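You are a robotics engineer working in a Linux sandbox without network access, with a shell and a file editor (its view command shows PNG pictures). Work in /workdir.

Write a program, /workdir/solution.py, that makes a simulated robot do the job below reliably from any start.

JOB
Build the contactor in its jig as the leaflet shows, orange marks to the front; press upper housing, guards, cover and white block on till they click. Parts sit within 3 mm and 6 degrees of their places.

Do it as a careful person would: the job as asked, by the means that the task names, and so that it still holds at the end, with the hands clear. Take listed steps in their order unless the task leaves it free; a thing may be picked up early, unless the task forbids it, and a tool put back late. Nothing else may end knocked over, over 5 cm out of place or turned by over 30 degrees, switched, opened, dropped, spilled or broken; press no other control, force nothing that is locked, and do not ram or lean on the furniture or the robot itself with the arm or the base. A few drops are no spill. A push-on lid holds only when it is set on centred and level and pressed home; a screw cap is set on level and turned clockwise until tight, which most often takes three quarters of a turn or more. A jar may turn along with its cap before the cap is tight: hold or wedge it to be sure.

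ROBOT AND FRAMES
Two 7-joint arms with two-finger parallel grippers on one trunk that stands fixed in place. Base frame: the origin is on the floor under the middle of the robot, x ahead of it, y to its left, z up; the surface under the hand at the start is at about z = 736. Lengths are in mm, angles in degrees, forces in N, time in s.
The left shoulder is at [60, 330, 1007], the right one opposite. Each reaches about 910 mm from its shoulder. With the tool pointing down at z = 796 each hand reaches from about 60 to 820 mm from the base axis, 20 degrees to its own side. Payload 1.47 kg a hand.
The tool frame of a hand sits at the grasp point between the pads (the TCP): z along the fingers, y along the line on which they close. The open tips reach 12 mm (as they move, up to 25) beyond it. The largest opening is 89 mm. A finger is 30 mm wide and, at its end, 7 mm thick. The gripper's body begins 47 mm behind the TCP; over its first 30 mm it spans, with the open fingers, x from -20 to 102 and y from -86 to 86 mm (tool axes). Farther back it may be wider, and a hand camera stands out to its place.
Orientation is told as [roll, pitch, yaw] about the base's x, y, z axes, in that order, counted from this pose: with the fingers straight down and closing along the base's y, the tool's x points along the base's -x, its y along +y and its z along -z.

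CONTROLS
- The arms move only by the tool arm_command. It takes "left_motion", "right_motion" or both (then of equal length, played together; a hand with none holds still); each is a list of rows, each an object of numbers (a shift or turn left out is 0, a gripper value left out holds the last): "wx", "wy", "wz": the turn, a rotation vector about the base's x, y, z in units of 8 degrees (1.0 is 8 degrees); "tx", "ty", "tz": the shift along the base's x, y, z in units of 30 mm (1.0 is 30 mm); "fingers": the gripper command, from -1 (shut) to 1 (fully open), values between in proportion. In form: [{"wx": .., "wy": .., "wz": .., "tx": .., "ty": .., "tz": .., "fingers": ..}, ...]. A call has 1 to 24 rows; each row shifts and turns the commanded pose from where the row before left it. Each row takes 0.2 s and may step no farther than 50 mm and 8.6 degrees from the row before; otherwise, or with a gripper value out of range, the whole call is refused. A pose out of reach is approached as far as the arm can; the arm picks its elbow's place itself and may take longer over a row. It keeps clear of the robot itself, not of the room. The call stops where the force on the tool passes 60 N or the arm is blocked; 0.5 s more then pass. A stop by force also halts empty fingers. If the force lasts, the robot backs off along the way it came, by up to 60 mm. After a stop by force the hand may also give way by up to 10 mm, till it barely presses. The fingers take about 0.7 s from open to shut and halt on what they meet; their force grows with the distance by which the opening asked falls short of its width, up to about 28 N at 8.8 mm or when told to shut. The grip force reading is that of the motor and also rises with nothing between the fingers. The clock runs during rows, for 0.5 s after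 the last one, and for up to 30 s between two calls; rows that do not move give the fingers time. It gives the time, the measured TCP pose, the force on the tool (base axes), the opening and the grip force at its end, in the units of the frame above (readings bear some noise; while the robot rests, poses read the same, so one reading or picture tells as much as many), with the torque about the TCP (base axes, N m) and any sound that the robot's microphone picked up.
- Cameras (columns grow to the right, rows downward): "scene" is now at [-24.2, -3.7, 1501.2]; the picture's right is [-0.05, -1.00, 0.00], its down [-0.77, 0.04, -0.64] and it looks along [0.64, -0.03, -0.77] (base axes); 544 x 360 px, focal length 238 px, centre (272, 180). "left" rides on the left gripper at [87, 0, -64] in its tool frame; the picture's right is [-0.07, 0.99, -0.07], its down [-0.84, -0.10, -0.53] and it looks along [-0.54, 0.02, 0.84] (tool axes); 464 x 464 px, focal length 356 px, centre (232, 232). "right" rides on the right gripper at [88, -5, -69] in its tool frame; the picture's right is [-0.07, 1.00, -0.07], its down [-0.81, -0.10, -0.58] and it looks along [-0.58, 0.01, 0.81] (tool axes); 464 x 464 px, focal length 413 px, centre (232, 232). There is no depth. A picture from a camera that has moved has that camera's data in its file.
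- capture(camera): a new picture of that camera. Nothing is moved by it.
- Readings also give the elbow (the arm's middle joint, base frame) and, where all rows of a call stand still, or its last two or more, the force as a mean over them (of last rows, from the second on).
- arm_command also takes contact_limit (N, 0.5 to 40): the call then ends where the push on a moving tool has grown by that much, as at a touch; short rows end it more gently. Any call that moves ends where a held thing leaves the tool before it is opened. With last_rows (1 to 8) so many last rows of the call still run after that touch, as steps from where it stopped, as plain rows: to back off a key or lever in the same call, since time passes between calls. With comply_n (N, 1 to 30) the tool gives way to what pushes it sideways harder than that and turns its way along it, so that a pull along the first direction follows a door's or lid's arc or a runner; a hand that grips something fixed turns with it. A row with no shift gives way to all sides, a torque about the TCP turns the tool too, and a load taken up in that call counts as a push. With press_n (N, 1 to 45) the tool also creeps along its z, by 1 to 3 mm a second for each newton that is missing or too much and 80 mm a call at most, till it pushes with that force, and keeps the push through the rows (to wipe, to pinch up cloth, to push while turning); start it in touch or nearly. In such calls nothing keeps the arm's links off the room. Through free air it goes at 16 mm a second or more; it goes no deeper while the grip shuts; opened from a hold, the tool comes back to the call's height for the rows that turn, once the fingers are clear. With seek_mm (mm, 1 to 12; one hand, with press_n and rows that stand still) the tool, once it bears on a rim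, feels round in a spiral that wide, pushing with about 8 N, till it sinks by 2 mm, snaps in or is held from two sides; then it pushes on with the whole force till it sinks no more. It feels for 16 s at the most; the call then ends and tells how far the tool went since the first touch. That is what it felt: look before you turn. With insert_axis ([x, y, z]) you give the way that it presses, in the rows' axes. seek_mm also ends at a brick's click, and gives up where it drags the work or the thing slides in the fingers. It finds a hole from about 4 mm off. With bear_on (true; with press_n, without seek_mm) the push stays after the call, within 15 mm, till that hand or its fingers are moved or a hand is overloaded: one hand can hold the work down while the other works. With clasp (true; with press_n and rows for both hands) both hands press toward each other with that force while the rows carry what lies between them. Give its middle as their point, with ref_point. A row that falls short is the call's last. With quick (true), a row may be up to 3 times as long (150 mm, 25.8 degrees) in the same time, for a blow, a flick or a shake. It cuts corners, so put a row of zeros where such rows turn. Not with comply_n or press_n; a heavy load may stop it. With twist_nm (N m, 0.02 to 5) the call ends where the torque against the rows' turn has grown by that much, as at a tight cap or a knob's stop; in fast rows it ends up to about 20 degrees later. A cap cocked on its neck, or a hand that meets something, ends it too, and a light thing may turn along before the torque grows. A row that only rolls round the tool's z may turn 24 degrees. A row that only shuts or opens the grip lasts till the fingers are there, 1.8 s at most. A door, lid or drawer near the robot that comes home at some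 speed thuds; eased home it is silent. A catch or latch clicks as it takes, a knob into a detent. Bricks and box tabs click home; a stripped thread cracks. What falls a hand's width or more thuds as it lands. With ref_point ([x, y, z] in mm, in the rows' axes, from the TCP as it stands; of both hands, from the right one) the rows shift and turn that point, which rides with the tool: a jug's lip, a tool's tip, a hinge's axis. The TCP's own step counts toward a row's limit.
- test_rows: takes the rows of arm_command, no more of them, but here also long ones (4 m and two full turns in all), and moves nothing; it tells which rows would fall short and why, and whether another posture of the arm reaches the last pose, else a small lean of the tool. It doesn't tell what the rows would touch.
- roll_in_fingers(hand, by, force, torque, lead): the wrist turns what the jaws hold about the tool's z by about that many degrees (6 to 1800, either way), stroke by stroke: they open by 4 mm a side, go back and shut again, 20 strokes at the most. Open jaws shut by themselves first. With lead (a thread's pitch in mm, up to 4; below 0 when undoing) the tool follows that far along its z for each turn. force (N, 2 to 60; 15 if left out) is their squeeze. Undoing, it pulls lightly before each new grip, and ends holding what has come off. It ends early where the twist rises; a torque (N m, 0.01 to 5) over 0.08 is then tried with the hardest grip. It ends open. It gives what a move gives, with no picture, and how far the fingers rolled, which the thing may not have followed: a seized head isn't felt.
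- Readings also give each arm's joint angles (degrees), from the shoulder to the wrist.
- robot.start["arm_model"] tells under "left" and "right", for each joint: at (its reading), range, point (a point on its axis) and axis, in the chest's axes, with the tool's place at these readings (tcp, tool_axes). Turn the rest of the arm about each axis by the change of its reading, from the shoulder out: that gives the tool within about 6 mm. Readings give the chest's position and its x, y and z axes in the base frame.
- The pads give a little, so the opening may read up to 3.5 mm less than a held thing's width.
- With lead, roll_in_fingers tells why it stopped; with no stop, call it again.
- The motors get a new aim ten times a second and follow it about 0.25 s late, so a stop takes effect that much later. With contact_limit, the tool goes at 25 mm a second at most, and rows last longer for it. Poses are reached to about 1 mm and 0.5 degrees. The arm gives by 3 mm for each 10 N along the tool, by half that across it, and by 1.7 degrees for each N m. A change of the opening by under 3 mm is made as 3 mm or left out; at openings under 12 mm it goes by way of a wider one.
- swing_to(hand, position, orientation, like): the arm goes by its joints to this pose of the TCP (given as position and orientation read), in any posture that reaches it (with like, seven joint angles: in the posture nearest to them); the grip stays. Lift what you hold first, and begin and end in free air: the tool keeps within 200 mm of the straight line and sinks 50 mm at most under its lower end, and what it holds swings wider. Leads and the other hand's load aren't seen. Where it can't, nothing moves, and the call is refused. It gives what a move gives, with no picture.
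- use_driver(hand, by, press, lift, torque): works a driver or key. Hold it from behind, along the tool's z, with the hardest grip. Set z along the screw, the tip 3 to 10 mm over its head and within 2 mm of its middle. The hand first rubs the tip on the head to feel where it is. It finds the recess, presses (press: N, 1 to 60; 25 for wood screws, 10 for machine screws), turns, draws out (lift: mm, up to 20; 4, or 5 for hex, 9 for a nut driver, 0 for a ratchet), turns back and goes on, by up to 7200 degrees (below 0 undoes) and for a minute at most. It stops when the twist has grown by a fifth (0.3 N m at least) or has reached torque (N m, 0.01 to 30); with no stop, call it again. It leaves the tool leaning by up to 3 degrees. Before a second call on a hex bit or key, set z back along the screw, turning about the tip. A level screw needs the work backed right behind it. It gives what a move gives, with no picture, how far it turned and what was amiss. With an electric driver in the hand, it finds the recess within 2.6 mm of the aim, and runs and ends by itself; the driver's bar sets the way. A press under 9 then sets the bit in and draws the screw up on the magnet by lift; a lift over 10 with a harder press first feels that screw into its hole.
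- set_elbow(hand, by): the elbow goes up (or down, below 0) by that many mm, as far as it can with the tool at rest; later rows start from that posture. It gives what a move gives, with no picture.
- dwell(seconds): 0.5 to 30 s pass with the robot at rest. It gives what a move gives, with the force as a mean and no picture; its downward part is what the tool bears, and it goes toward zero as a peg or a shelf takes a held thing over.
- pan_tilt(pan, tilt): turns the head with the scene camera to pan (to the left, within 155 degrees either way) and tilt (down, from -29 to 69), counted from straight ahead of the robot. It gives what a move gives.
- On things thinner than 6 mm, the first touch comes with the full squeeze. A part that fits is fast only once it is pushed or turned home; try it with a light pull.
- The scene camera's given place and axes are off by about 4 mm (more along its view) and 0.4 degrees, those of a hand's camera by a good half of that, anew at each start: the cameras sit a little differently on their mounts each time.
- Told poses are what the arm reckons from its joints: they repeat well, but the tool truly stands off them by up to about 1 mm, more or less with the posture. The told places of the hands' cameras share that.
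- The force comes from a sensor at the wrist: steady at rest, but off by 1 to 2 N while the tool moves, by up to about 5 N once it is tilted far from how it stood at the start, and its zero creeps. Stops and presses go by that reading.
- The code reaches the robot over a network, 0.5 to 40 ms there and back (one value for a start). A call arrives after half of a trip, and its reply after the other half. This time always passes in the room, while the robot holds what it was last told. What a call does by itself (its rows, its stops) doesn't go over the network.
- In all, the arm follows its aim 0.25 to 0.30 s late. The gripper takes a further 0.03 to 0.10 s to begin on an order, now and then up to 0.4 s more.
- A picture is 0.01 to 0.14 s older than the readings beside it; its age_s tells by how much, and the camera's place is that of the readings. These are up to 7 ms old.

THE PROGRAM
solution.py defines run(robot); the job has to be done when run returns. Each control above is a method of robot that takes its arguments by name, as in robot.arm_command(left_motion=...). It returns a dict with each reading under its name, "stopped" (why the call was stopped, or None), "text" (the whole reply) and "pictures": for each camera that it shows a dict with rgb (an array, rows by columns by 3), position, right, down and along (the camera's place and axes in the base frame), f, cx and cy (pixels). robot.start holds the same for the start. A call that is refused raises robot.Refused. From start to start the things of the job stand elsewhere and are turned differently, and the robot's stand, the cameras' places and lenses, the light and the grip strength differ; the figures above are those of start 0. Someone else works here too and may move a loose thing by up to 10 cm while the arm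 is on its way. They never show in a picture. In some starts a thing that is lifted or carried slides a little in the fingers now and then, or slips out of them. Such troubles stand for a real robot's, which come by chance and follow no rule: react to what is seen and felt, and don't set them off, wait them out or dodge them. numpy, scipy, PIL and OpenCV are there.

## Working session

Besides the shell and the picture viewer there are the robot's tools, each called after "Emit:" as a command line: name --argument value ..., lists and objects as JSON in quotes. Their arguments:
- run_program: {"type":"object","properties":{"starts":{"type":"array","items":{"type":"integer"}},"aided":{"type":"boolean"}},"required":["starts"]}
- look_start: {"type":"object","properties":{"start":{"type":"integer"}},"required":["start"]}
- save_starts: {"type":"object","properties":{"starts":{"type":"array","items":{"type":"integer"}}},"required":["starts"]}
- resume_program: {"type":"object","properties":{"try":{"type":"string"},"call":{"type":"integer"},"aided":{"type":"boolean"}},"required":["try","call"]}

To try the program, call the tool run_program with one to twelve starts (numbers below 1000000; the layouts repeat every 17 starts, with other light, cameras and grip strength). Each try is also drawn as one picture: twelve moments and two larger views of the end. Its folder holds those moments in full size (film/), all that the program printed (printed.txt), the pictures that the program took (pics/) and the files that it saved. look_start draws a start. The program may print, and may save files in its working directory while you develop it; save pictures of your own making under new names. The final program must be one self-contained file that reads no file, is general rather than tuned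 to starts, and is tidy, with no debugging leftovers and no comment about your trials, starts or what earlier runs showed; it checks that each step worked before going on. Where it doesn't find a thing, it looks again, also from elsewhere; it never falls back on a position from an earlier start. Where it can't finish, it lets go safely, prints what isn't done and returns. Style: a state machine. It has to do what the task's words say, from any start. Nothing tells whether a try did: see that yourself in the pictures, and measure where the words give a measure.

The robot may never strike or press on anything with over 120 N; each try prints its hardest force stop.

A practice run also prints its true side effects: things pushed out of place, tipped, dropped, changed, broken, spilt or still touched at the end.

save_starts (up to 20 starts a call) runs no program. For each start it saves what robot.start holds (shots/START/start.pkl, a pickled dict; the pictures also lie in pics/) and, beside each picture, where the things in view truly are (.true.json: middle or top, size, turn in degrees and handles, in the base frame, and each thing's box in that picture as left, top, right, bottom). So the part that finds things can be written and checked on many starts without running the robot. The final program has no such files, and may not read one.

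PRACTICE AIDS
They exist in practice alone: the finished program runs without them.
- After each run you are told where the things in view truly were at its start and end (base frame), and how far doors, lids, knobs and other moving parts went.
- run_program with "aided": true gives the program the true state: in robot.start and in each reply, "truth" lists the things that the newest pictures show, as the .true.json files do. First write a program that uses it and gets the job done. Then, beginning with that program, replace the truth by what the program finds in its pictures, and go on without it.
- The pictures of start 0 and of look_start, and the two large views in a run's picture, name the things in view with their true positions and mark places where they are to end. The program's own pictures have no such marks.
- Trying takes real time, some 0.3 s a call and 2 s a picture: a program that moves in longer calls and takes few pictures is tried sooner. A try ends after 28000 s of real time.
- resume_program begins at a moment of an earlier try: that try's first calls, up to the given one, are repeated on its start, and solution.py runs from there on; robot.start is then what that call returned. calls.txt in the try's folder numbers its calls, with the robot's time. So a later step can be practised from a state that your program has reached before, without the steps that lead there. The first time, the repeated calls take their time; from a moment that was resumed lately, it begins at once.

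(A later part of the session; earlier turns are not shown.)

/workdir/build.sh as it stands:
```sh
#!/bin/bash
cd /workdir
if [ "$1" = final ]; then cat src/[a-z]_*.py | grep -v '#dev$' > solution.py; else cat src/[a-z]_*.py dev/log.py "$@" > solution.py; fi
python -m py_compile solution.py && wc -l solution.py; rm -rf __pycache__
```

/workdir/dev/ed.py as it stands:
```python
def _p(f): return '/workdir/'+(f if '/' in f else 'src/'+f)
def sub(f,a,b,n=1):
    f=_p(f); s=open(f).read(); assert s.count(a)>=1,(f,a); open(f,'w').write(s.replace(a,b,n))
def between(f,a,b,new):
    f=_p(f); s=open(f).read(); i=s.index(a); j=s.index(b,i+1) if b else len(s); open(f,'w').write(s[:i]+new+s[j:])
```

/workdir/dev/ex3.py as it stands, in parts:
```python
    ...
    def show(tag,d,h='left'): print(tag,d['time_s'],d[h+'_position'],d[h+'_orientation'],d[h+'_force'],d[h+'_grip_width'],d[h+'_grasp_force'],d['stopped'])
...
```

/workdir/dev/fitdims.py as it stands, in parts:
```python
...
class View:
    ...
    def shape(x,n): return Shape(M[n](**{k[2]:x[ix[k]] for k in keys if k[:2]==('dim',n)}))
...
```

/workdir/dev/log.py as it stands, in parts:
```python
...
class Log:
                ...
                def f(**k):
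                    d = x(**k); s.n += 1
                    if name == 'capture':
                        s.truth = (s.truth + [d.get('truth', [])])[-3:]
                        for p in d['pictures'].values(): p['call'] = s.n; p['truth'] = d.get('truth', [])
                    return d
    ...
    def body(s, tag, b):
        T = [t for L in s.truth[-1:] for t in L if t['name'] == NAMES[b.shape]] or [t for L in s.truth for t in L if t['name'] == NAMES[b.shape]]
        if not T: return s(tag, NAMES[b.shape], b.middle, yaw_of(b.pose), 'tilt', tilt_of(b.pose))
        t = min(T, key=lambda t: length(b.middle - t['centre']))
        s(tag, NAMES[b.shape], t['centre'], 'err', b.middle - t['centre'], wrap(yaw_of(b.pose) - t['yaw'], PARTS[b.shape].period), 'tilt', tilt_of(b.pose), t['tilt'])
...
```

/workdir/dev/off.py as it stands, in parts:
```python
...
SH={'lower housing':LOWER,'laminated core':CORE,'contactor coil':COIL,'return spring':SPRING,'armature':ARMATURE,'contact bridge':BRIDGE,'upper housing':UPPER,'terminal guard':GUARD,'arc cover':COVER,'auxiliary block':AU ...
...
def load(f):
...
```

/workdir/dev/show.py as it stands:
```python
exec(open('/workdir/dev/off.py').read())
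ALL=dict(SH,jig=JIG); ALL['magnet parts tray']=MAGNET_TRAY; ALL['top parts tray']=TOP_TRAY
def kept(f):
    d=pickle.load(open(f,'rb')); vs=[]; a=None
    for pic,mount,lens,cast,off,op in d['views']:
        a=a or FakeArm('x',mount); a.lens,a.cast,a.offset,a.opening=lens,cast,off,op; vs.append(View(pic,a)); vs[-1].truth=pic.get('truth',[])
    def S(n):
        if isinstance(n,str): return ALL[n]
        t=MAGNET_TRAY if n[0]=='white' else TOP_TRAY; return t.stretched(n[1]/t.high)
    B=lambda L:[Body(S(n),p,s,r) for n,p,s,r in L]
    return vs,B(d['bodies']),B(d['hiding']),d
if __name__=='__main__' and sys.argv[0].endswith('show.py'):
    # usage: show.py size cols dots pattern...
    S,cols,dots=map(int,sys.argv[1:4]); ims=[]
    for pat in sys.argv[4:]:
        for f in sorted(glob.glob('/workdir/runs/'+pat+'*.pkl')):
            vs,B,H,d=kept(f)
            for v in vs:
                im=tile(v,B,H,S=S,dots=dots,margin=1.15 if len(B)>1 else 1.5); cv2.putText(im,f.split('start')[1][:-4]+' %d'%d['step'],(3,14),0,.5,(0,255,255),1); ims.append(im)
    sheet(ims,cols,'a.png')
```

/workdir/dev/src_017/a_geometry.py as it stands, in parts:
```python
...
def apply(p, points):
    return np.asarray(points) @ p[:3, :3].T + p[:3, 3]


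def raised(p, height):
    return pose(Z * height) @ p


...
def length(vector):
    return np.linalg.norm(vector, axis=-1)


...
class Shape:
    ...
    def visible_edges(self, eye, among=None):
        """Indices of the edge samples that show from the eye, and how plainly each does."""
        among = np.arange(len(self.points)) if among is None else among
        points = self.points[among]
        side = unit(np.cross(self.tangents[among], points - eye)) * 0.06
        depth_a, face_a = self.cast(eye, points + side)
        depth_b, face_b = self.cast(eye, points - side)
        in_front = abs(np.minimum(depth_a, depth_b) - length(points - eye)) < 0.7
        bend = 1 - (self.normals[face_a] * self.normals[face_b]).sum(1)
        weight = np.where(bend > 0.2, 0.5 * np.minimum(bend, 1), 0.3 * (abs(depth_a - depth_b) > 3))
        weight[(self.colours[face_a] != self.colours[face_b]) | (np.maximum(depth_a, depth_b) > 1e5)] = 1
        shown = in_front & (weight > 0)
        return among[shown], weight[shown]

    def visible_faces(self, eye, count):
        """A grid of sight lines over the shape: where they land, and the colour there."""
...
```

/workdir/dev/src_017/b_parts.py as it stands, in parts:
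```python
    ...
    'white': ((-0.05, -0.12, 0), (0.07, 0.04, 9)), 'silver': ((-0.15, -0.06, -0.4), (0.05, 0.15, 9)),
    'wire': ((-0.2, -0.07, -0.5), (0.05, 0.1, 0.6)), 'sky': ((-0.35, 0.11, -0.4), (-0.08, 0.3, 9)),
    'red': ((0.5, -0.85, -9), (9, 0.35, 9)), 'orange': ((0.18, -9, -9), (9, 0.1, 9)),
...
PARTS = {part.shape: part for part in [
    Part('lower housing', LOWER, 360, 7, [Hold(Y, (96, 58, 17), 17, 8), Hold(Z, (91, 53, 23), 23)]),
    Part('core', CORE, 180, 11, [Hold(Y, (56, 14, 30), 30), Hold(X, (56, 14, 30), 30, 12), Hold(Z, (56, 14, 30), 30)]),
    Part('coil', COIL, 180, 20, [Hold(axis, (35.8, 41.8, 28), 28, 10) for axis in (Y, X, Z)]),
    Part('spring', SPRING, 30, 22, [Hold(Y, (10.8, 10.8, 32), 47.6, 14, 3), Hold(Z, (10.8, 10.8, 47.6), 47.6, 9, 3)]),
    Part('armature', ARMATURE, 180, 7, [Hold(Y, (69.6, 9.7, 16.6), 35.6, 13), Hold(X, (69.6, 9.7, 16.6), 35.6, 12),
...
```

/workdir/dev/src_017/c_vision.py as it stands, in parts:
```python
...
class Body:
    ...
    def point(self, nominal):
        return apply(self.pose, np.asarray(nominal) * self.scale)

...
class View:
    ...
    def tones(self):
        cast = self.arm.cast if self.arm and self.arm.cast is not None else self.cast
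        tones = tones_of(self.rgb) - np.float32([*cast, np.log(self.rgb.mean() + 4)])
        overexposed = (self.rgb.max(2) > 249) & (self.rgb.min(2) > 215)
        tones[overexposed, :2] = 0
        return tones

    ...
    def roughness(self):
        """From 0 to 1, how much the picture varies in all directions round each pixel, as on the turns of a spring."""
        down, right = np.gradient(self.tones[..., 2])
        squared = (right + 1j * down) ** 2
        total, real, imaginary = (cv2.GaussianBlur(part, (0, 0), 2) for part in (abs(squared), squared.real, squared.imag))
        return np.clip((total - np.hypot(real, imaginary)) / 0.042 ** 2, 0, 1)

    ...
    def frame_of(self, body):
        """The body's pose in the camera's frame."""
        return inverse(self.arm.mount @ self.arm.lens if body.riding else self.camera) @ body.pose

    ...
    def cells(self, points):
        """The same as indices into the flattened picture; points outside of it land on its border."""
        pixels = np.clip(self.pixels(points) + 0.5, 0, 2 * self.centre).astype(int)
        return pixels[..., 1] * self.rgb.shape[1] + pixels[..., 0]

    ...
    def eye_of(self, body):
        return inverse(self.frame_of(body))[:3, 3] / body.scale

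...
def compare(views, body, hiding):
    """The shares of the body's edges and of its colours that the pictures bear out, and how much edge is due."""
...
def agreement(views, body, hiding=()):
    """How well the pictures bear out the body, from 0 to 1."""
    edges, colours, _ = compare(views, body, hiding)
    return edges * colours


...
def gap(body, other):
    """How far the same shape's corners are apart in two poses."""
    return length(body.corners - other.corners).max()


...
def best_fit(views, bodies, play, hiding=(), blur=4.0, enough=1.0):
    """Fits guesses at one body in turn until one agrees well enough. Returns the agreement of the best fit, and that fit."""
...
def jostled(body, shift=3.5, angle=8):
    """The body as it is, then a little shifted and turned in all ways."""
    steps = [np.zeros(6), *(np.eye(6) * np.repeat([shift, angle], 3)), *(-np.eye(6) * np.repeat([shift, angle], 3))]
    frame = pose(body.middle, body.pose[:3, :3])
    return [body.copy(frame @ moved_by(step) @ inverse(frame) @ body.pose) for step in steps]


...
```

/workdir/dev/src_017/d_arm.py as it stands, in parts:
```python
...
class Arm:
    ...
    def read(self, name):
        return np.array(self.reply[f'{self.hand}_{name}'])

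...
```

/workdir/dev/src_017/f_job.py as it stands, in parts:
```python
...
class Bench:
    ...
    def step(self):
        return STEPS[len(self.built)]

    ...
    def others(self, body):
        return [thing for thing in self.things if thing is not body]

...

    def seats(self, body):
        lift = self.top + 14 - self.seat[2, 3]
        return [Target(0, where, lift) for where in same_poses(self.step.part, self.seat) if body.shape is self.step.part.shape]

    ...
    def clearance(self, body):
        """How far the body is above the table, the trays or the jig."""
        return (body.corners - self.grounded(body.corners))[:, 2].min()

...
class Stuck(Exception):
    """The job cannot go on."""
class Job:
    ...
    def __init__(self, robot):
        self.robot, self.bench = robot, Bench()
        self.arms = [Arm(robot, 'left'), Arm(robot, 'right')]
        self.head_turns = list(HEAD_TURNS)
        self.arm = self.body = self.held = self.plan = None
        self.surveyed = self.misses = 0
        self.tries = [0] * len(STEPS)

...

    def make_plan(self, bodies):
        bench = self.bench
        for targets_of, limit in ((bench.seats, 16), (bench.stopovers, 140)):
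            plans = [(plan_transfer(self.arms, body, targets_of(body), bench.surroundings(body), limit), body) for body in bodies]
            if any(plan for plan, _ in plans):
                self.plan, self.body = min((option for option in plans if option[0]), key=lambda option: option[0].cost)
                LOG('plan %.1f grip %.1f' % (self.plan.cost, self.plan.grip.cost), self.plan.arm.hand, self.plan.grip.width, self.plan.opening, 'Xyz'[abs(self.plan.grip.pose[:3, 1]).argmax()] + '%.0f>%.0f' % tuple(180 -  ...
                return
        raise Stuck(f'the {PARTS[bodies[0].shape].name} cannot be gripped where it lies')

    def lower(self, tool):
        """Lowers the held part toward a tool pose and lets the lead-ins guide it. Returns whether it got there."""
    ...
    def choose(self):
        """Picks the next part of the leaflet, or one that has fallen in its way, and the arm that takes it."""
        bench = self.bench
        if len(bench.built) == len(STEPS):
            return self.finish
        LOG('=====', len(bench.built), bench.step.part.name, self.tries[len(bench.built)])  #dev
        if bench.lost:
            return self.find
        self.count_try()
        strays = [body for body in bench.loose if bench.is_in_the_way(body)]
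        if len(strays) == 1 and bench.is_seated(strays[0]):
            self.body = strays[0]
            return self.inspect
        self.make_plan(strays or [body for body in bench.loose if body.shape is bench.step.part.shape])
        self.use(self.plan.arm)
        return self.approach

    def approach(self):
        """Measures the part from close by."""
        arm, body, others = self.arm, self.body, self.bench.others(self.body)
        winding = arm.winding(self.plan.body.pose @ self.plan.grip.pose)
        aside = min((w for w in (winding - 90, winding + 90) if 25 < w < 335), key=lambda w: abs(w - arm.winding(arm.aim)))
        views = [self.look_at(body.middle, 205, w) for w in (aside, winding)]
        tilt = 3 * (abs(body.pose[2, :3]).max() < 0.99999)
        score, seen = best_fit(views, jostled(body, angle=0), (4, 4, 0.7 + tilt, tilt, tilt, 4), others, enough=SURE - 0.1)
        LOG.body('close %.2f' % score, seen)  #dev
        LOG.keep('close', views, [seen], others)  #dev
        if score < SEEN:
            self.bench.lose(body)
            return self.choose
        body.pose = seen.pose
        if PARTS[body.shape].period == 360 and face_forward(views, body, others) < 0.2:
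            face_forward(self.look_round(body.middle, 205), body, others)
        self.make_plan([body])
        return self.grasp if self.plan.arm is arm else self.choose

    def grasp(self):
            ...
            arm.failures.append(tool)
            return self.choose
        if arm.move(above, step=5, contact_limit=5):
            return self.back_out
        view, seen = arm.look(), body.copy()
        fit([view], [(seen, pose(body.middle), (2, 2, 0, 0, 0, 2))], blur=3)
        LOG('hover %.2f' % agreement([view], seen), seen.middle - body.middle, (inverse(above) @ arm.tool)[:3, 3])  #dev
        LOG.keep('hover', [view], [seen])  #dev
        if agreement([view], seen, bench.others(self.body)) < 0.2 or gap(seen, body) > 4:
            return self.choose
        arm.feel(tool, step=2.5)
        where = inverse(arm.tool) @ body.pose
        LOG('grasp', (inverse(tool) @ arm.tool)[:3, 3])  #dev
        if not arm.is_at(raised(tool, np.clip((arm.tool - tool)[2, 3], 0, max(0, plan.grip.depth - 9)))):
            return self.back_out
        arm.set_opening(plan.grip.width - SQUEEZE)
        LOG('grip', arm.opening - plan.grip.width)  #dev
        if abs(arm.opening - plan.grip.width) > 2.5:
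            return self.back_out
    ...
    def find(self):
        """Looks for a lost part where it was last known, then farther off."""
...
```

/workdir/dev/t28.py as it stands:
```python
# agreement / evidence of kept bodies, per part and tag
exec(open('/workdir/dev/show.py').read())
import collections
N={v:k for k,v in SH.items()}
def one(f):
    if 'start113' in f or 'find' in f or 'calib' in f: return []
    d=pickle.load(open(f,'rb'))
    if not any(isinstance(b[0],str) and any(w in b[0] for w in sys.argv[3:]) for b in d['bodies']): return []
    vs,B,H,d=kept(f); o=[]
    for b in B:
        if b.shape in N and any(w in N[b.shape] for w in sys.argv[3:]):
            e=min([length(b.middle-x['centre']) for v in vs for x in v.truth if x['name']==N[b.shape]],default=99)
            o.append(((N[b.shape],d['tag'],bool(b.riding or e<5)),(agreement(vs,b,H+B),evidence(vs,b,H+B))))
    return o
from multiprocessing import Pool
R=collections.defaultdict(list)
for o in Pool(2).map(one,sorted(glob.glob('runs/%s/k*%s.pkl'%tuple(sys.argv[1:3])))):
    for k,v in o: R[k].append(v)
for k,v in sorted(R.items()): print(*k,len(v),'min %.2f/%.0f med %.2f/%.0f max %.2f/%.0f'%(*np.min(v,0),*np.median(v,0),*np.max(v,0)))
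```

```bash
cd /workdir && python dev/brief.py '017_*' 60 | grep -v '^    12 cover 0 : . . y.>. | built 0... | #... t... left the tool | built 0... $' | sed 's/SABOTAGE [0-9]* [0-9]* [TF][a-z]* | //; s/DROPPED \(\[[^]]*\]\) [0-9]*/D/' | cut -c1-620
```

```text
## 017_start153 cpu 135.89 STUCK the spring is nowhere to be seen snaps 0
    1 core 0 : 0.0 l y0>0 | align 0.49 | SLID 1 [-1 0 3] [0 0 0] | built 0.72 
    2 coil 0 : 0.0 l y0>0 | hover 0.00 | 0.0 l y0>0 | close 0.00 | g0.01 | g0.62 | ID0 | 0.0 l y0>0 | align 0.57 | built 0.70 
    4 spring 0 : 0.6 l y0>0 | #154 t343 out of reach thud | D | g0.05 | g0.29 | g0.06 | g0.33 | g0.13 | g0.01 | g0.08 | g0.01 | g0.00 | g0.06 | g0.04 | g0.00 | g0.09 | g0.07 | g0.14 | g0.01 | g0.02 | g0.02 | g0.32 | g0.03 | g0.01 | g0.07 | g0.07 | g0.06 | g-0 | g0.13 | g0.07 | g0.15 | STUCK the spring is nowhere to be seen 
## 017_start154 cpu 669.02 snaps 5
    2 coil 0 : 0.0 l y0>0 | D | GONE [501, 318, 764] err [16 -56 1] 15 tilt 0.00 0 | g0.06 | g0.63 | ID0 | g0.01 | g0.54 | ID90 | 0.0 l y0>0 | #136 t308 left the tool | DROPPED [568 257 807] 30 | g0.13 | g0.64 | ID0 | 0.0 l y0>0 | built 0.79 
    4 spring 0 : 9 l y60>30 | hover 0.28 | #201 t452 thud | D | g0.00 | g0.49 | IDENT [511, 202, 741] err [-1 1 1] -3 tilt 95 90 | 12 l y27>60 S0 | hover -0 | 12 l y29>60 S0 | hover 0.22 | align 0.36 | down | g0.76 | ID180 | 0.0 l y0>0 | align 0.38 | built 0.69 
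    5 armature 0 : 0.0 l y0>0 | D | g-0 | g0.49 | ID100 | 24 l X19>70 S10 | down | g0.65 | ID0 | 0.0 l y0>0 | built 0.73 
    6 upper housing 0 : 1 r y10>10 | #364 t782 thud | D | GONE [592, -124, 752] err [12 25 0] 71 tilt 0.00 0 | g0.01 | g0.11 | g0.10 | g0.18 | g0.21 | GONE [718, -194, 759] err [-3 39 0] 19 tilt 0.00 0 | GONE [607, -215, 751] err [48. 32 1] 15 tilt 0.00 0 | g0.01 | g0.61 | ID180 | g0.02 | g0.71 | ID0 | g0.12 | g0.71 | ID0 | g0.00 | g0.85 | ID0 | 37 r y55>35 S90 | align 0.50 | down | g0.66 | ID90 | 4 r y35>55 | align 0.33 | built 0.79 | #500 t1159 left the tool | built 0.78 
    8 contact bridge 0 : 4 l y0>0 | #542 t1255 thud | D | g0.00 | g0.43 | ID90 | 7 l y0>0 | built 0.62 
    9 contact bridge 0 : 33 r y15>65 S10 | down | g0.52 | ID0 | 2 l y0>0 | align 0.43 | built 0.63 
    12 cover 0 : 3 r X10>10 | built 0.76 | #731 t1642 left the tool | built 0.79 
## 017_start156 cpu 156.90 snaps 5
    5 armature 0 : 0.0 r y0>0 | D | g0.00 | g0.52 | ID100 | 25 r X19>70 S10 | down | g0.71 | ID0 | 0.0 r y0>0 | built 0.77 
    6 upper housing 0 : -0 l y0>0 | D | g0.42 | ID5 | 0.3 l y5>0 | built 0.79 | #278 t589 left the tool | built 0.79 
    8 contact bridge 0 : 2 l y0>0 | #314 t654 out of reach | TAKE BACK True | down | g0.63 | ID0 | 1 l y0>0 | built 0.67 
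    9 contact bridge 0 : 6 l y10>10 | hover 0.00 | 6 l y10>10 | close 0.00 | g0.00 | g0.45 | ID0 | 2 l y0>0 | built 0.64 
    10 guard 0 : 0.0 l X0>0 | D | g0.78 | ID0 | 0.0 l X0>0 | built 0.85 | built 0.84 
    12 cover 0 : 1 l y0>0 | built 0.83 | #513 t1011 left the tool | built 0.84 
    13 white block 0 : 0.0 l y0>0 | #529 t1035 out of reach | TAKE BACK True | align 0.25 | down | g0.74 | ID0 | 0.0 l y0>0 | hover 0.28 | built 0.75 | built 0.82 
## 017_start157 cpu 305.63 snaps 5
    0 lower housing 0 : 0.0 l y0>0 | D | g0.05 | g0.43 | IDENT [640, 88, 758] err [0 -3 1] 0 tilt 10 15 | 0.7 l y14>0 | align 0.50 | built 0.80 
    1 core 0 : 0.0 l y0>0 | D | g0.04 | g0.73 | ID0 | 0.0 l y0>0 | built 0.74 
    2 coil 0 : 0.0 l y0>0 | D | GONE [586, 181, 762] err [-10 23 0] -8 tilt 0.00 0 | g0.04 | g0.71 | ID180 | g0.03 | g0.69 | ID90 | 36 l y60>30 S90 | align 0.42 | down | g0.61 | ID90 | 4 l y55>35 | built 0.81 
    4 spring 0 : 34 l z0>0 S90 | close 0.41 | 34 l z0>0 S90 | hover 0.12 | 34 l z0>0 S90 | close 0.40 | 34 l z0>0 S90 | hover 0.12 | 34 l z0>0 S90 | close 0.39 | 34 l z0>0 S90 | hover 0.18 | 34 l z0>0 S90 | close 0.49 | 35 l z0>0 S90 | hover 0.15 | 35 l z0>0 S90 | close 0.43 | 34 l z0>0 S90 | hover 0.11 | 34 l z0>0 S90 | close 0.39 | 34 l z0>0 S90 | hover 0.14 | 34 l z0>0 S90 | close 0.45 | 34 l z0>0 S90 | hover 0.09 | 34 l z0>0 S90 | close 0.41 | 35 l z0>0 S90 | hover 0.08 | 35 l z0>0 S90 | close 0.43 | 36 l z0>0 S90 | hover 0.04 | 36 l z0>0 S90 | close 0.44 | 35 l z0>0 S90 | hover 0.14 | 35 l z0>0 S90 | close 0
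    5 armature 0 : 0.0 l y0>0 | D | g0.00 | g0.54 | ID100 | 39 l X9>0 S90 | align 0.55 | set down [1 1 3] | g0.69 | ID100 | 12 l X65>35 | built 0.76 
    8 contact bridge 0 : 2 r y0>0 | #505 t1111 thud | D | g0.00 | g0.33 | IDENT [627, -79, 743] err [0 0 1] -9 tilt 93 98 | 2 r y0>0 | built 0.61 
    9 contact bridge 0 : 46 r z6>20 S90 | down | g0.59 | ID90 | 13 r y65>15 S10 | down | g0.63 | ID0 | 2 r y0>0 | built 0.62 
## 017_start158 cpu 519.52 STUCK the contact bridge does not go in snaps 1
    0 lower housing 0 : 0.0 r y0>0 | D | GONE [526, -187, 765] err [13 -26 -1] -36 tilt 0.00 0 | g0.12 | g0.61 | IDENT [577, -242, 767] err [0 2 -2.] -3 tilt 6 12 | g0.01 | g0.71 | ID0 | 0.6 r y11>0 | built 0.87 
    1 core 0 : 0.0 r y0>0 | D | GONE [632, -191, 769] err [-1 4 0] 9 tilt 0.00 0 | g0.02 | g0.69 | ID0 | g0.49 | IDENT [632, -191, 769] err [0 0 -3] 11 tilt 179 0 | 5 r X0>0 | built 0.75 
    4 spring 0 : 0.1 r y1>0 | D | g0.02 | g0.56 | ID0 | 0.0 r y0>0 | align 0.42 | built 0.76 
    9 contact bridge 0 : 2 l y0>0 | #363 t774 thud | D | g0.00 | g0.48 | ID0 | 14 l X55>55 | hover 0.05 | 14 l X55>55 | hover 0.07 | 14 l X55>55 | hover 0.06 | 14 l X55>55 | hover 0.07 | 14 l X55>55 | hover 0.07 | 14 l X55>55 | hover 0.02 | 14 l X55>55 | hover 0.06 | 14 l X55>55 | hover 0.06 | 14 l X55>55 | hover 0.05 | 14 l X55>55 | hover 0.03 | 14 l X55>55 | hover 0.02 | 14 l X55>55 | hover 0.04 | 14 l X55>55 | hover 0.06 | STUCK the contact bridge does not go in 
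## 017_start159 cpu 195.00 snaps 5
    0 lower housing 0 : 0.0 r y0>0 | D | g0.46 | IDENT [401, -280, 763] err [1 6 0] 0 tilt 0.51 0 | 0.0 r y0>0 | built 0.81 
    5 armature 0 : 0.0 r y0>0 | D | g0.00 | g0.69 | ID90 | 9 r X60>30 | align 0.59 | built 0.75 
    6 upper housing 0 : 0.0 l y0>0 | D | g0.07 | g0.67 | ID0 | 0.3 l y0>0 | built 0.80 | built 0.77 
    10 guard 0 : 0.0 l X0>0 | D | g0.20 | g0.72 | ID90 | 1 l X0>0 | built 0.82 | built 0.79 
    11 guard 0 : 18 l X35>45 S10 | down | g0.79 | ID0 | 0.0 l X0>0 | built 0.78 | built 0.78 
    12 cover 0 : 1 l y0>0 | D | g0.00 | g0.77 | ID177 | 40 l y32>55 S90 | down | g0.61 | ID90 | 7 l y35>55 | align 0.59 | built 0.77 | built 0.77 
## 017_start160 cpu 633.82 snaps 5
    3 spring 0 : 2 r y10>10 | D | g0.00 | g0.87 | ID90 | 2 r y10>10 | align 0.55 | built 0.73 
    4 spring 0 : 33 r z0>0 S90 | hover 0.28 | align 0.34 | down | g0.85 | ID90 | 8 r y60>30 | align 0.35 | built 0.80 
    9 contact bridge 0 : 3 l y0>0 | D | g0.00 | g0.47 | ID180 | 46 l X35>55 S90 | align 0.15 | down | g0.48 | ID90 | 11 l X25>65 S0 | align 0.07 | down | g0.65 | ID0 | 3 l y0>0 | align 0.59 | built 0.55 [0 0 0] 0 tilt 0.21 0 
    11 guard 0 : 0.5 l X5>5 | D | g0.02 | g0.63 | ID90 | 35 l X0>0 S90 | down | g0.68 | ID90 | 12 l X65>25 | built 0.70 
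    12 cover 0 : 1 l y0>0 | D | g0.05 | g0.08 | g0.05 | g0.46 | g0.11 | g0.52 | ID90 | 10 l X30>60 | built 0.83 | built 0.84 
    13 white block 0 : 0.0 l y0>0 | #593 t1213 thud | D | g0.00 | g0.29 | ID26 | 1 l y26>0 | built 0.82 | built 0.81 
## 017_start161 cpu 211.19 STUCK the spring cannot be gripped where it lies snaps 0
    0 lower housing 0 : 0.0 r y0>0 | D | GONE [557, -262, 766] err [-12 55 0] 3 tilt 0.00 0 | g-0 | g0.72 | ID0 | g0.05 | g0.79 | ID90 | 0.0 r y0>0 | align 0.47 | SLID 1 [0 0 4] [0 0 0] | built 0.72 
    1 core 0 : 4 r y0>0 | D | GONE [520, -263, 748] err [36 0 18] 0 tilt 0.00 90 | g0.05 | g0.71 | ID90 | g0.34 | g0.79 | ID90 | 19 l X60>30 S0 | align 0.56 | down | g0.75 | ID0 | 0.0 r y0>0 | align 0.31 | built 0.58 [-1 -1 1] 0 tilt 0.19 0 
    2 coil 0 : 0.0 r y0>0 | D | GONE [477, -241, 748] err [8 -6 1] -4 tilt 90 90 | GONE [503, -240, 748] err [14 -24 1] 0 tilt 90 90 | g0.06 | g0.71 | ID180 | g0.26 | g0.70 | ID90 | g0.09 | g0.65 | ID90 | 40 r y35>55 S90 | down | g0.61 | ID90 | 5 r y35>55 | built 0.78 
    3 spring 0 : 13 r y30>60 S0 | STUCK the spring cannot be gripped where it lies 
```

```bash
cd /workdir && grep -A7 -B1 '#314 \|#529 ' runs/017_start156/log.txt | cut -c1-170; grep -A3 'guess 0.[23]' runs/017_start153/log.txt | grep -v '^    #' | cut -c1-150; grep flips runs/017_start153/log.txt; ls runs/017_start153/*ident* runs/017_start161/*.pkl | tail -3; ls runs/017_start153/*ident*; ls runs/017_start158/*.pkl | tail -2; grep -c . runs/017_start157/log.txt
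```

```text
    #313 t651 l 3 [745.4 185.2 803.7] F [-0.2  0.5 -1.4] w 26.00 j [  5  60  14  53 -14  68 -81] 
    #314 t654 l 17 [672.4  34.1 881.3] F [-0.7  0.1 -1. ] w 26.00 j [ 22  68  13  25 -10  95 -70]  left hand out of reach, approached as far as the arm can: row 11 (row 1
    #315 t655 l 4 [672.6  34.6 881.4] F [ 0.3  0.4 -1. ] w 26.00 j [ 22  31   6  98 -18  29 -58] 
    #316 t657 l 3 [672.5  34.7 902.1] F [ 0.1  0.8 -1. ] w 26.00 j [ 21  30   6  96 -18  32 -59] 
SABOTAGE 9 14 True
TAKE BACK True
    #317 t661 l 20 [625.6 162.1 802.4] F [ 0.   0.4 -1.2] w 26.00 j [22 34 -6 98  5 48 14] 
align 0.68 [-0.4 -0.2  0.1] [-0.3 -0.8  0. ]
held contact bridge [622.0, 162.0, 776.0] err [0.2 0.3 1.2] -0.02 tilt 0.67 0
--
    #528 t1032 l 4 [692.7 151.5 815. ] F [-0.1  0.1 -0.8] w 29.20 j [  5  47  16  75 -14  60 -85] 
    #529 t1035 l 13 [676.6  97.7 909.9] F [ 0.1  0.  -1.3] w 29.20 j [ 22  64  11  27 -19 101 -79]  left hand out of reach, approached as far as the arm can: row 8 (row 8
    #530 t1036 l 4 [676.6  98.4 910.4] F [-0.2  0.3 -1.5] w 29.20 j [ -2  34  25  86  -1  51 -87] 
    #531 t1037 l 3 [676.   98.1 931.3] F [-0.3  0.1 -0.7] w 29.20 j [ -2  33  25  85  -1  54 -87] 
SABOTAGE 5 12 True
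TAKE BACK True
    #532 t1043 l 24 [613.6 240.6 805.6] F [ 0.   0.1 -1.3] w 29.20 j [ 12  29  -3 106   1  46  38] 
    #533 t1044 l 1 [613.8 240.6 805.6] F [ 0.2 -0.1 -1.3] w 29.20 j [ 12  29  -3 106   1  46  38] 
align 0.25 [-1.1 -0.   0.4] [0.1 0.1 0.2]
  guess 0.29 return spring [558.0, 48.0, 740.0] err [-1.5  0.2 -2.8] -3.06 tilt 90.00 90
--
  guess 0.33 return spring [558.0, 48.0, 740.0] err [ 0.6  0.1 -0.5] 4.09 tilt 82.62 90
--
  guess 0.32 return spring [558.0, 48.0, 740.0] err [58.4  2.9 24. ] -10.35 tilt 15.61 90
  flips 0.59/282/0 0.56/212/0
  flips 0.28/33/-1 0.27/25/-3
  flips 0.28/33/-3 0.28/33/-3
  flips 0.04/-7/-6 0.04/-7/-6
runs/017_start161/k048_inspect.pkl
runs/017_start161/k049_close.pkl
runs/017_start161/k050_close.pkl
runs/017_start153/k017_ident.pkl
runs/017_start153/k029_ident.pkl
runs/017_start153/k030_ident.pkl
runs/017_start153/k036_ident.pkl
runs/017_start158/k086_close.pkl
runs/017_start158/k087_hover.pkl
951
```

```bash
cd /workdir && f=$(python - <<'E'
import glob,pickle
print([f for f in sorted(glob.glob('/workdir/runs/017_start157/k*hover.pkl')) if pickle.load(open(f,'rb'))['step']==4][0].split('/')[-1][:4])
E
); python dev/show.py 330 5 1 '017_start153/k029' '017_start161/k050' '017_start158/k086' '017_start158/k087' "017_start157/$f"
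```

```text
(no output)
```

View /workdir/view/a.png

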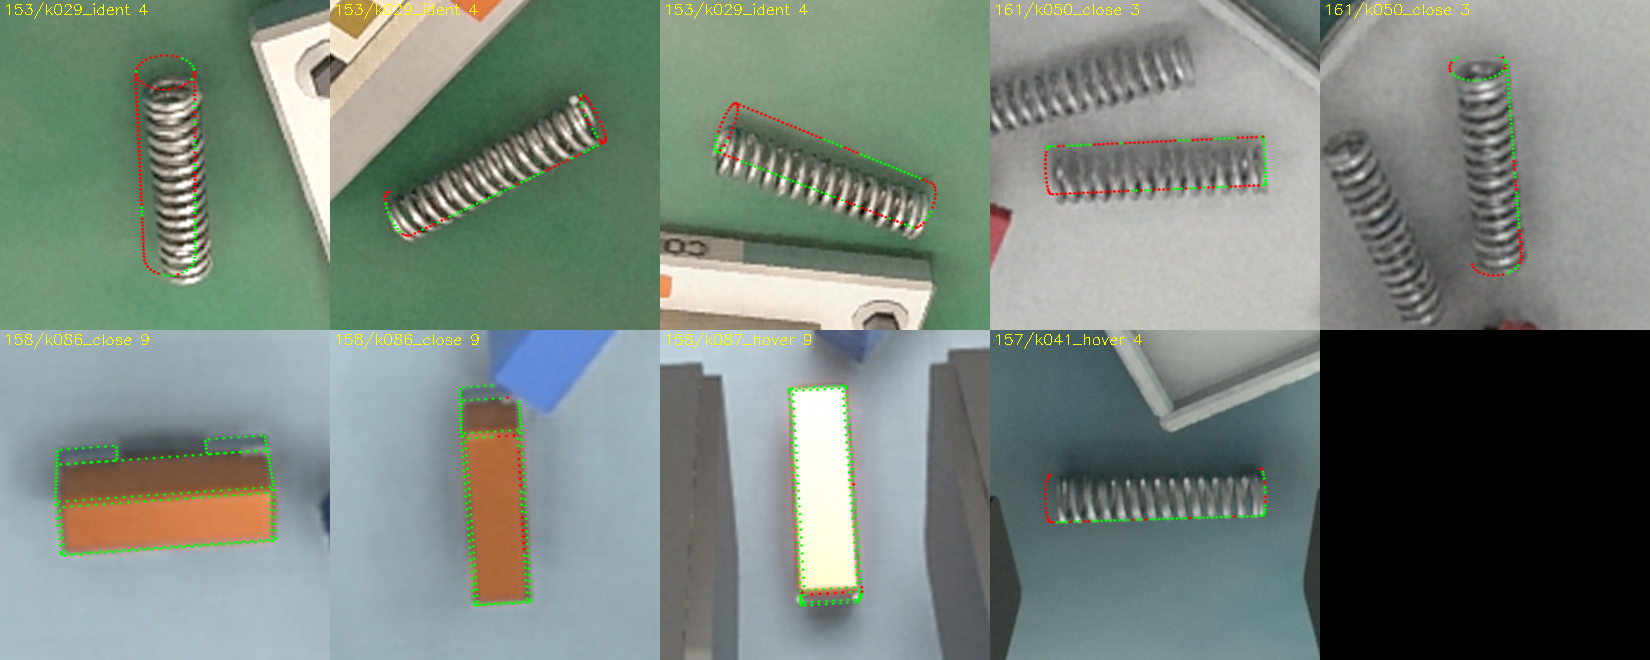

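```bash
cd /workdir && tail -22 runs/017_start161/log.txt | grep -v '^    #' | cut -c1-150; grep -v '^    #' runs/017_start157/log.txt | sed -n '/===== 4 spring 1[0-9]/,/===== 5/p' | cut -c1-130 | tail -32; cat dev/t25.py; cat > dev/t31.py <<'E'
# hover: edges and colours, for parts that are there or not
exec(open('/workdir/dev/show.py').read())
import collections
N={v:k for k,v in SH.items()}
def one(f):
    vs,(b,),H,d=kept(f)
    e=min([length((b.middle-x['centre'])) for v in vs for x in v.truth if x['name']==N[b.shape]],default=99)
    return (N[b.shape] if e<5 else 'GONE'),(*np.round(compare(vs,b,H)[:2],2).tolist(),f.split('start')[1][:8])
from multiprocessing import Pool
R=collections.defaultdict(list)
for k,v in Pool(2).map(one,sorted(glob.glob('runs/01[567]_*/k*hover.pkl'))): R[k].append(v)
for k,v in sorted(R.items()): print(k,len(v),sorted(v,reverse=k=='GONE')[:4])
E
python - <<'E'
exec(open('/workdir/dev/ed.py').read())
sub('a_geometry.py', """        weight[(self.colours[face_a] != self.colours[face_b]) | (np.maximum(depth_a, depth_b) > 1e5)] = 1
        shown = in_front & (weight > 0)
""", """        outermost = abs(depth_a - depth_b) > 1e5
        weight[(self.colours[face_a] != self.colours[face_b]) | outermost] = 1
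        shown = outermost | in_front & (weight > 0)
""")
E
python dev/t31.py
```

```text
built 0.78 contactor coil [615.0, -62.0, 776.0] err [-1.6 -1.2  0.3] 0.10 tilt 0.46 0
seated? [0.6 1.3 0.4] 0.50
===== 3 spring 0
plan 15.9 grip 5.0 left 10.38 24.38 y30>60 True
close 0.65 return spring [503.0, -240.0, 748.0] err [-1.7  0.5 -0.1] -0.06 tilt 90.00 90
plan 13.1 grip 4.1 right 10.38 24.38 y30>60 STOPOVER0
===== 3 spring 1
plan 13.1 grip 4.1 right 10.38 24.38 y30>60 STOPOVER0
close 0.71 return spring [503.0, -240.0, 748.0] err [-2.9 -0.5 -2. ] -0.67 tilt 90.00 90
STUCK the spring cannot be gripped where it lies
cpu 211.19
close 0.45 return spring [525.0, 106.0, 739.0] err [ 1.1 -0.3  0.4] 1.97 tilt 90.00 90
plan 34.3 grip 0.0 left 46.95 60.95 z0>0 STOPOVER90
hover 0.14 [-0.7 -0.  -0. ] [ 0.   0.  -0.1]
===== 4 spring 11
plan 34.3 grip 0.0 left 46.95 60.95 z0>0 STOPOVER90
close 0.48 return spring [525.0, 106.0, 739.0] err [ 0.8 -0.2  0.4] 5.11 tilt 90.00 90
plan 15.8 grip 4.3 left 10.65 17.65 y20>70 STOPOVER0
hover 0.47 [ 0.1 -0.6  0. ] [0.1 0.6 0.6]
grasp [-0.   0.6  0.5]
grip -0.55
align 0.20 [-1.2 -0.6  0.5] [0.2 1.4 0.4]
held return spring [597.0, 301.0, 787.0] err [-0.7  0.3  0.7] 8.14 tilt 0.00 1
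set down [ 0.6 -0.1 -0.9]
===== 4 spring 12
  guess 0.56 return spring [597.0, 300.0, 762.0] err [-0.7  2.6 -2.6] 9.14 tilt 7.80 0
  flips 0.74/95/-2 0.74/95/-2
IDENT return spring [597.0, 300.0, 762.0] err [ 0.4  0.4 -2.1] -3.73 tilt 179.86 0
===== 4 spring 12
plan 0.0 grip 0.0 left 10.65 24.65 y0>0 True
close 0.62 return spring [597.0, 300.0, 762.0] err [ 0.   0.4 -0.1] 13.80 tilt 0.00 0
plan 0.0 grip 0.0 left 10.65 24.65 y0>0 True
hover 0.56 [ 1.   0.7 -0. ] [-0.5  0.1 -0.3]
grasp [-0.1 -0.2 -0.2]
grip -0.25
align 0.48 [-1.2  0.2  0. ] [ 0.2 -1.  -0. ]
held return spring [648.0, -25.0, 832.0] err [0.1 0.3 0.3] 14.40 tilt 0.20 0
guide 0.71 [-0.   0.2 -0.1]
  lower [ 0.2 -0.4 -0.3]
insert 0 [-0.3 -0.4 -0.3]
built 0.62 return spring [650.0, -25.0, 772.0] err [ 0.4  0.2 -1. ] 14.31 tilt 1.32 0
seated? [ 0.9 -0.9 -0.9] 1.32
===== 5 armature 0
# replays guesses() on kept find views
exec(open('/workdir/dev/t24.py').read())
def one(f):
    vs,(g,),H,d=kept(f); b=bench_of(H,d); t0=time.time(); o=[]
    T=[x for v in vs for x in v.truth if x['name']==N[g.shape] and all(length(h.middle-x['centre'])>7 for h in H if h.shape is g.shape)]
    for s,r in b.guesses(vs,g,d['centre']):
        e=min([length(r.middle-t['centre']) for t in T],default=999) if r else 999
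        o.append('%.2f%s'%(s,'*' if e<4.5 else '~%.0f'%e if e<20 else '!' if s>.22 else ''))
        if s>.22 and e<4.5: break
    return f.split('start')[1][:-9]+' '+PARTS[g.shape].name[:5]+(' t%.0f '%T[0]['tilt'] if T else ' absent ')+' '.join(o)+' %.0fs'%(time.time()-t0)
if __name__=='__main__' and sys.argv[0].endswith('t25.py'):
    from multiprocessing import Pool
    print(*Pool(2).map(one,sorted(f for p in sys.argv[1:] for f in glob.glob('runs/'+p+'*find.pkl')),1),sep=' | ')
GONE 9 [(0.43, 0.84, '160/k070'), (0.11, 0.51, '155/k057'), (0.03, 0.25, '145/k074'), (0.02, 0.08, '137/k055')]
arc cover 40 [(0.2, 0.9, '154/k142'), (0.22, 0.95, '154/k127'), (0.22, 0.95, '154/k157'), (0.23, 0.93, '154/k112')]
armature 39 [(0.68, 0.74, '157/k076'), (0.74, 0.91, '159/k034'), (0.75, 0.94, '142/k051'), (0.77, 0.94, '138/k046')]
auxiliary block 27 [(0.58, 0.68, '152/k061'), (0.63, 0.45, '156/k094'), (0.68, 0.62, '145/k084'), (0.7, 0.91, '144/k061')]
contact bridge 107 [(0.62, 0.46, '139/k050'), (0.68, 0.11, '158/k071'), (0.7, 0.08, '158/k063'), (0.72, 0.84, '139/k059')]
contactor coil 36 [(0.63, 0.71, '143/k019'), (0.64, 0.81, '159/k018'), (0.69, 0.71, '142/k014'), (0.7, 0.8, '147/k014')]
laminated core 33 [(0.66, 0.61, '143/k015'), (0.7, 0.95, '158/k022'), (0.75, 0.97, '161/k023'), (0.8, 0.93, '154/k010')]
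lower housing 48 [(0.65, 0.95, '157/k010'), (0.8, 0.59, '153/k026'), (0.8, 0.84, '158/k012'), (0.81, 0.97, '141/k006')]
return spring 78 [(0.09, 0.61, '157/k057'), (0.1, 0.64, '157/k055'), (0.13, 0.65, '157/k049'), (0.14, 0.64, '157/k041')]
terminal guard 53 [(0.73, 0.84, '160/k079'), (0.74, 0.78, '141/k078'), (0.77, 0.75, '141/k068'), (0.79, 0.91, '138/k084')]
upper housing 34 [(0.71, 0.93, '141/k040'), (0.72, 0.95, '136/k043'), (0.75, 0.96, '138/k055'), (0.76, 0.84, '154/k071')]
```

```bash
cd /workdir && grep -c outermost src/a_geometry.py; python - <<'E'
exec(open('/workdir/dev/ed.py').read())
sub('f_job.py', "self.arm = self.body = self.held = self.plan = None", "self.arm = self.body = self.held = self.plan = self.doubted = None")
sub('f_job.py', """        if agreement([view], seen, bench.others(self.body)) < 0.2 or gap(seen, body) > 4:
            return self.choose
""", """        if self.body is not self.doubted and (agreement([view], seen, bench.others(self.body)) < 0.2 or gap(seen, body) > 4):
            self.doubted = self.body
            return self.approach
""")
sub('f_job.py', """    def make_plan(self, bodies):
        bench = self.bench
""", """    def make_plan(self, bodies):
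        \"\"\"Plans to take one of the bodies to its seat, or else to a stopover. Returns whether there is a way.\"\"\"
        bench = self.bench
""")
sub('f_job.py', """                return
        raise Stuck(f'the {PARTS[bodies[0].shape].name} cannot be gripped where it lies')
""", """                return True
        return False
""")
sub('f_job.py', """        self.make_plan(strays or [body for body in bench.loose if body.shape is bench.step.part.shape])
""", """        due = strays or [body for body in bench.loose if body.shape is bench.step.part.shape]
        if not (self.make_plan(due) or self.make_plan(bench.neighbours(due))):
            raise Stuck(f'the {PARTS[due[0].shape].name} cannot be gripped where it lies')
""")
sub('f_job.py', """        self.make_plan([body])
        return self.grasp if self.plan.arm is arm else self.choose
""", """        return self.grasp if self.make_plan([body]) and self.plan.arm is arm else self.choose
""")
sub('f_job.py', """            return self.choose
        body.pose = seen.pose
        if PARTS[body.shape].period == 360 and face_forward""", """            return self.choose
        body.pose = raised(seen.pose, max(0, -0.5 - self.bench.clearance(seen)))
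        if PARTS[body.shape].period == 360 and face_forward""")
sub('f_job.py', """    def seats(self, body):
""", """    def neighbours(self, bodies):
        \"\"\"The other loose parts that stand so near to the bodies that they may be in the hand's way.\"\"\"
        return [other for other in self.loose if other not in bodies
                and any(length(other.point(other.shape.points) - body.middle).min() < body.shape.radius + 35 for body in bodies)]

    def seats(self, body):
""")
E
cat > dev/t32.py <<'E'
# tones on springs
exec(open('/workdir/dev/show.py').read())
for f in sys.argv[1:]:
    vs,(b,),H,d=kept(glob.glob('runs/'+f+'*.pkl')[0])
    s,b=best_fit(vs,jostled(b),(3,3,3,8,8,8),H)
    for v in vs:
        p,c=b.shape.visible_faces(v.eye_of(b),36); c=v.cells(apply(v.frame_of(b),p*b.scale))
        print(f[-8:],np.percentile(v.tones.reshape(-1,3)[c],[10,50,90],axis=0).T.round(2).tolist(),'%.2f'%v.roughness.take(c).mean(),np.round(compare([v],b,H)[:2],2))
E
python dev/t32.py 017_start153/k029 017_start157/k041 017_start157/k040 | sed 's/0000000[0-9]*//g; s/9999999[0-9]*/9/g'
```

```text
3
153/k029 [[-0.45, -0.01, 0.06], [-0.3, -0.11, -0.03], [-0.67, -0.26, 0.48]] 0.92 [0.47 0.44]
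153/k029 [[-0.31, 0.01, 0.06], [-0.24, -0.1, -0.04], [-0.7, -0.25, 0.44]] 1.00 [0.59 0.5 ]
153/k029 [[-0.29, -0.1, 0.05], [-0.22, -0.13, -0.05], [-0.65, -0.32, 0.33]] 0.89 [0.38 0.38]
157/k041 [[-0.2, -0.05, -0.0], [-0.0, 0.02, 0.05], [-0.83, -0.33, 0.18]] 0.96 [0.42 0.75]
157/k040 [[-0.17, -0.03, 0.01], [0.0, 0.03, 0.06], [-0.62, -0.17, 0.41]] 0.99 [0.61 0.85]
157/k040 [[-0.24, -0.05, -0.01], [0.01, 0.03, 0.07], [-0.75, -0.23, 0.25]] 1.00 [0.46 0.8 ]
```

```bash
cd /workdir && python - <<'E'
import glob,pickle
L=[f for f in sorted(glob.glob('/workdir/runs/01[4567]_*/k*find.pkl')) if pickle.load(open(f,'rb'))['bodies'][0][0]=='return spring']
open('/tmp/springs.txt','w').write(' '.join(f.split('runs/')[1][:-9] for f in L)); print(len(L))
E
python dev/t28.py '01[67]_*' '' 'spring'
python - <<'E'
exec(open('/workdir/dev/ed.py').read())
sub('b_parts.py', "'wire': ((-0.2, -0.07, -0.5), (0.05, 0.1, 0.6))", "'wire': ((-0.35, -0.2, -0.7), (0.07, 0.1, 0.6))")
E
python dev/t28.py '01[67]_*' '' 'spring'; timeout 450 python dev/t25.py $(cat /tmp/springs.txt) | sed 's/sprin //g'
```

```text
41
return spring align True 39 min 0.24/-1 med 0.46/18 max 0.63/35
return spring close True 58 min 0.37/21 med 0.67/97 max 0.87/154
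return spring hover True 56 min 0.06/-25 med 0.55/31 max 0.83/65
return spring ident False 3 min -0.01/-56 med 0.10/-46 max 0.19/-22
return spring ident True 17 min 0.20/0 med 0.59/98 max 0.77/161
return spring inspect True 35 min 0.51/53 med 0.70/86 max 0.82/144
return spring survey True 40 min 0.53/71 med 0.67/136 max 0.86/240
return spring align True 39 min 0.29/-1 med 0.51/20 max 0.68/37
return spring close True 58 min 0.44/24 med 0.68/97 max 0.90/155
return spring hover True 56 min 0.06/-29 med 0.59/33 max 0.85/68
return spring ident False 3 min -0.02/-59 med 0.11/-49 max 0.20/-41
return spring ident True 17 min 0.34/0 med 0.62/105 max 0.78/162
return spring inspect True 35 min 0.60/56 med 0.74/94 max 0.86/152
return spring survey True 40 min 0.55/73 med 0.70/140 max 0.86/241
119/k023 t90 0.04 0.83* 2s | 124/k017 t109 0.15 0.44~8 0.10 0.47* 6s | 130/k023 t0 0.19~12 0.83* 3s | 130/k030 t0 0.21~12 0.83* 2s | 130/k034 t0 0.85* 0s | 135/k023 t90 -0.00 0.48~5 0.09 0.59* 5s | 135/k026 t90 0.00 0.34~7 0.25~17 0.52* 5s | 135/k034 t90 0.21 0.11 0.01 -1.00 2s | 135/k038 t90 0.21 0.15 0.05 0.15 3s | 135/k042 t90 0.22 0.20 0.02 0.15 3s | 135/k046 t90 0.26! 0.13 0.01 -1.00 2s | 137/k025 t90 0.56* 0s | 138/k025 t90 0.72* 0s | 139/k025 t90 0.89* 0s | 140/k028 t0 0.77* 0s | 140/k035 t0 0.73* 0s | 141/k020 t90 0.87* 0s | 142/k024 t90 0.84* 0s | 149/k019 t90 0.00 0.86* 2s | 149/k028 t90 0.87* 0s | 153/k028 t90 0.06 0.67* 2s | 153/k031 t90 0.06 0.10 0.05 0.20 3s | 153/k032 t90 0.00 0.05 0.03 2s | 153/k033 t90 0.05 0.16 0.14 0.28! 5s | 153/k034 t90 0.02 0.06 0.05 1s | 153/k035 t90 0.43! 0.07 0.04 1s | 153/k037 t90 0.02 0.09 0.05 0.14 3s | 153/k038 t90 0.01 0.10 0.10 0.20 4s | 154/k017 t90 0.02 0.68* 2s | 154/k033 t90 0.00 0.62* 2s | 154/k040 t180 0.73* 0s | 157/k025 t90 0.02 0.74* 2s |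 157/k065 t0 0.87* 0s | 158/k019 t0 0.58* 1s | 158/k035 t0 0.02~17 0.69* 2s | 160/k019 t90 0.00 0.87* 2s | 160/k028 t90 0.85* 0s | 161/k009 t90 0.05 0.80* 3s | 161/k019 t90 0.36! 0.79* 3s | 161/k035 t90 0.29~14 0.74* 3s | 161/k038 t90 0.07 0.69* 3s
```

```bash
cd /workdir && ./build.sh dev/sab.py && cat > dev/b.sh <<'E'
#!/bin/bash
python /workdir/dev/brief.py "$1" ${2:-60} | grep -Ev '^    [0-9]+ [a-z ]+ 0 : \S+ . \S+ \| built 0... \| #[0-9]+ t[0-9]+ left the tool \| built 0... $' | sed -E 's/SABOTAGE [0-9]* [0-9]* [TF][a-z]* \| //; s/DROPPED (\[[^]]*\]) [0-9]*/D/g; s/GONE \[[^|]*/GONE /g; s/#[0-9]+ t[0-9]+ thud \| //; s/align 0\.[3-9]. \| //g; s/ \| /|/g' | cut -c1-${3:-420}
E
chmod +x dev/b.sh
```

```text
1851 solution.py
```

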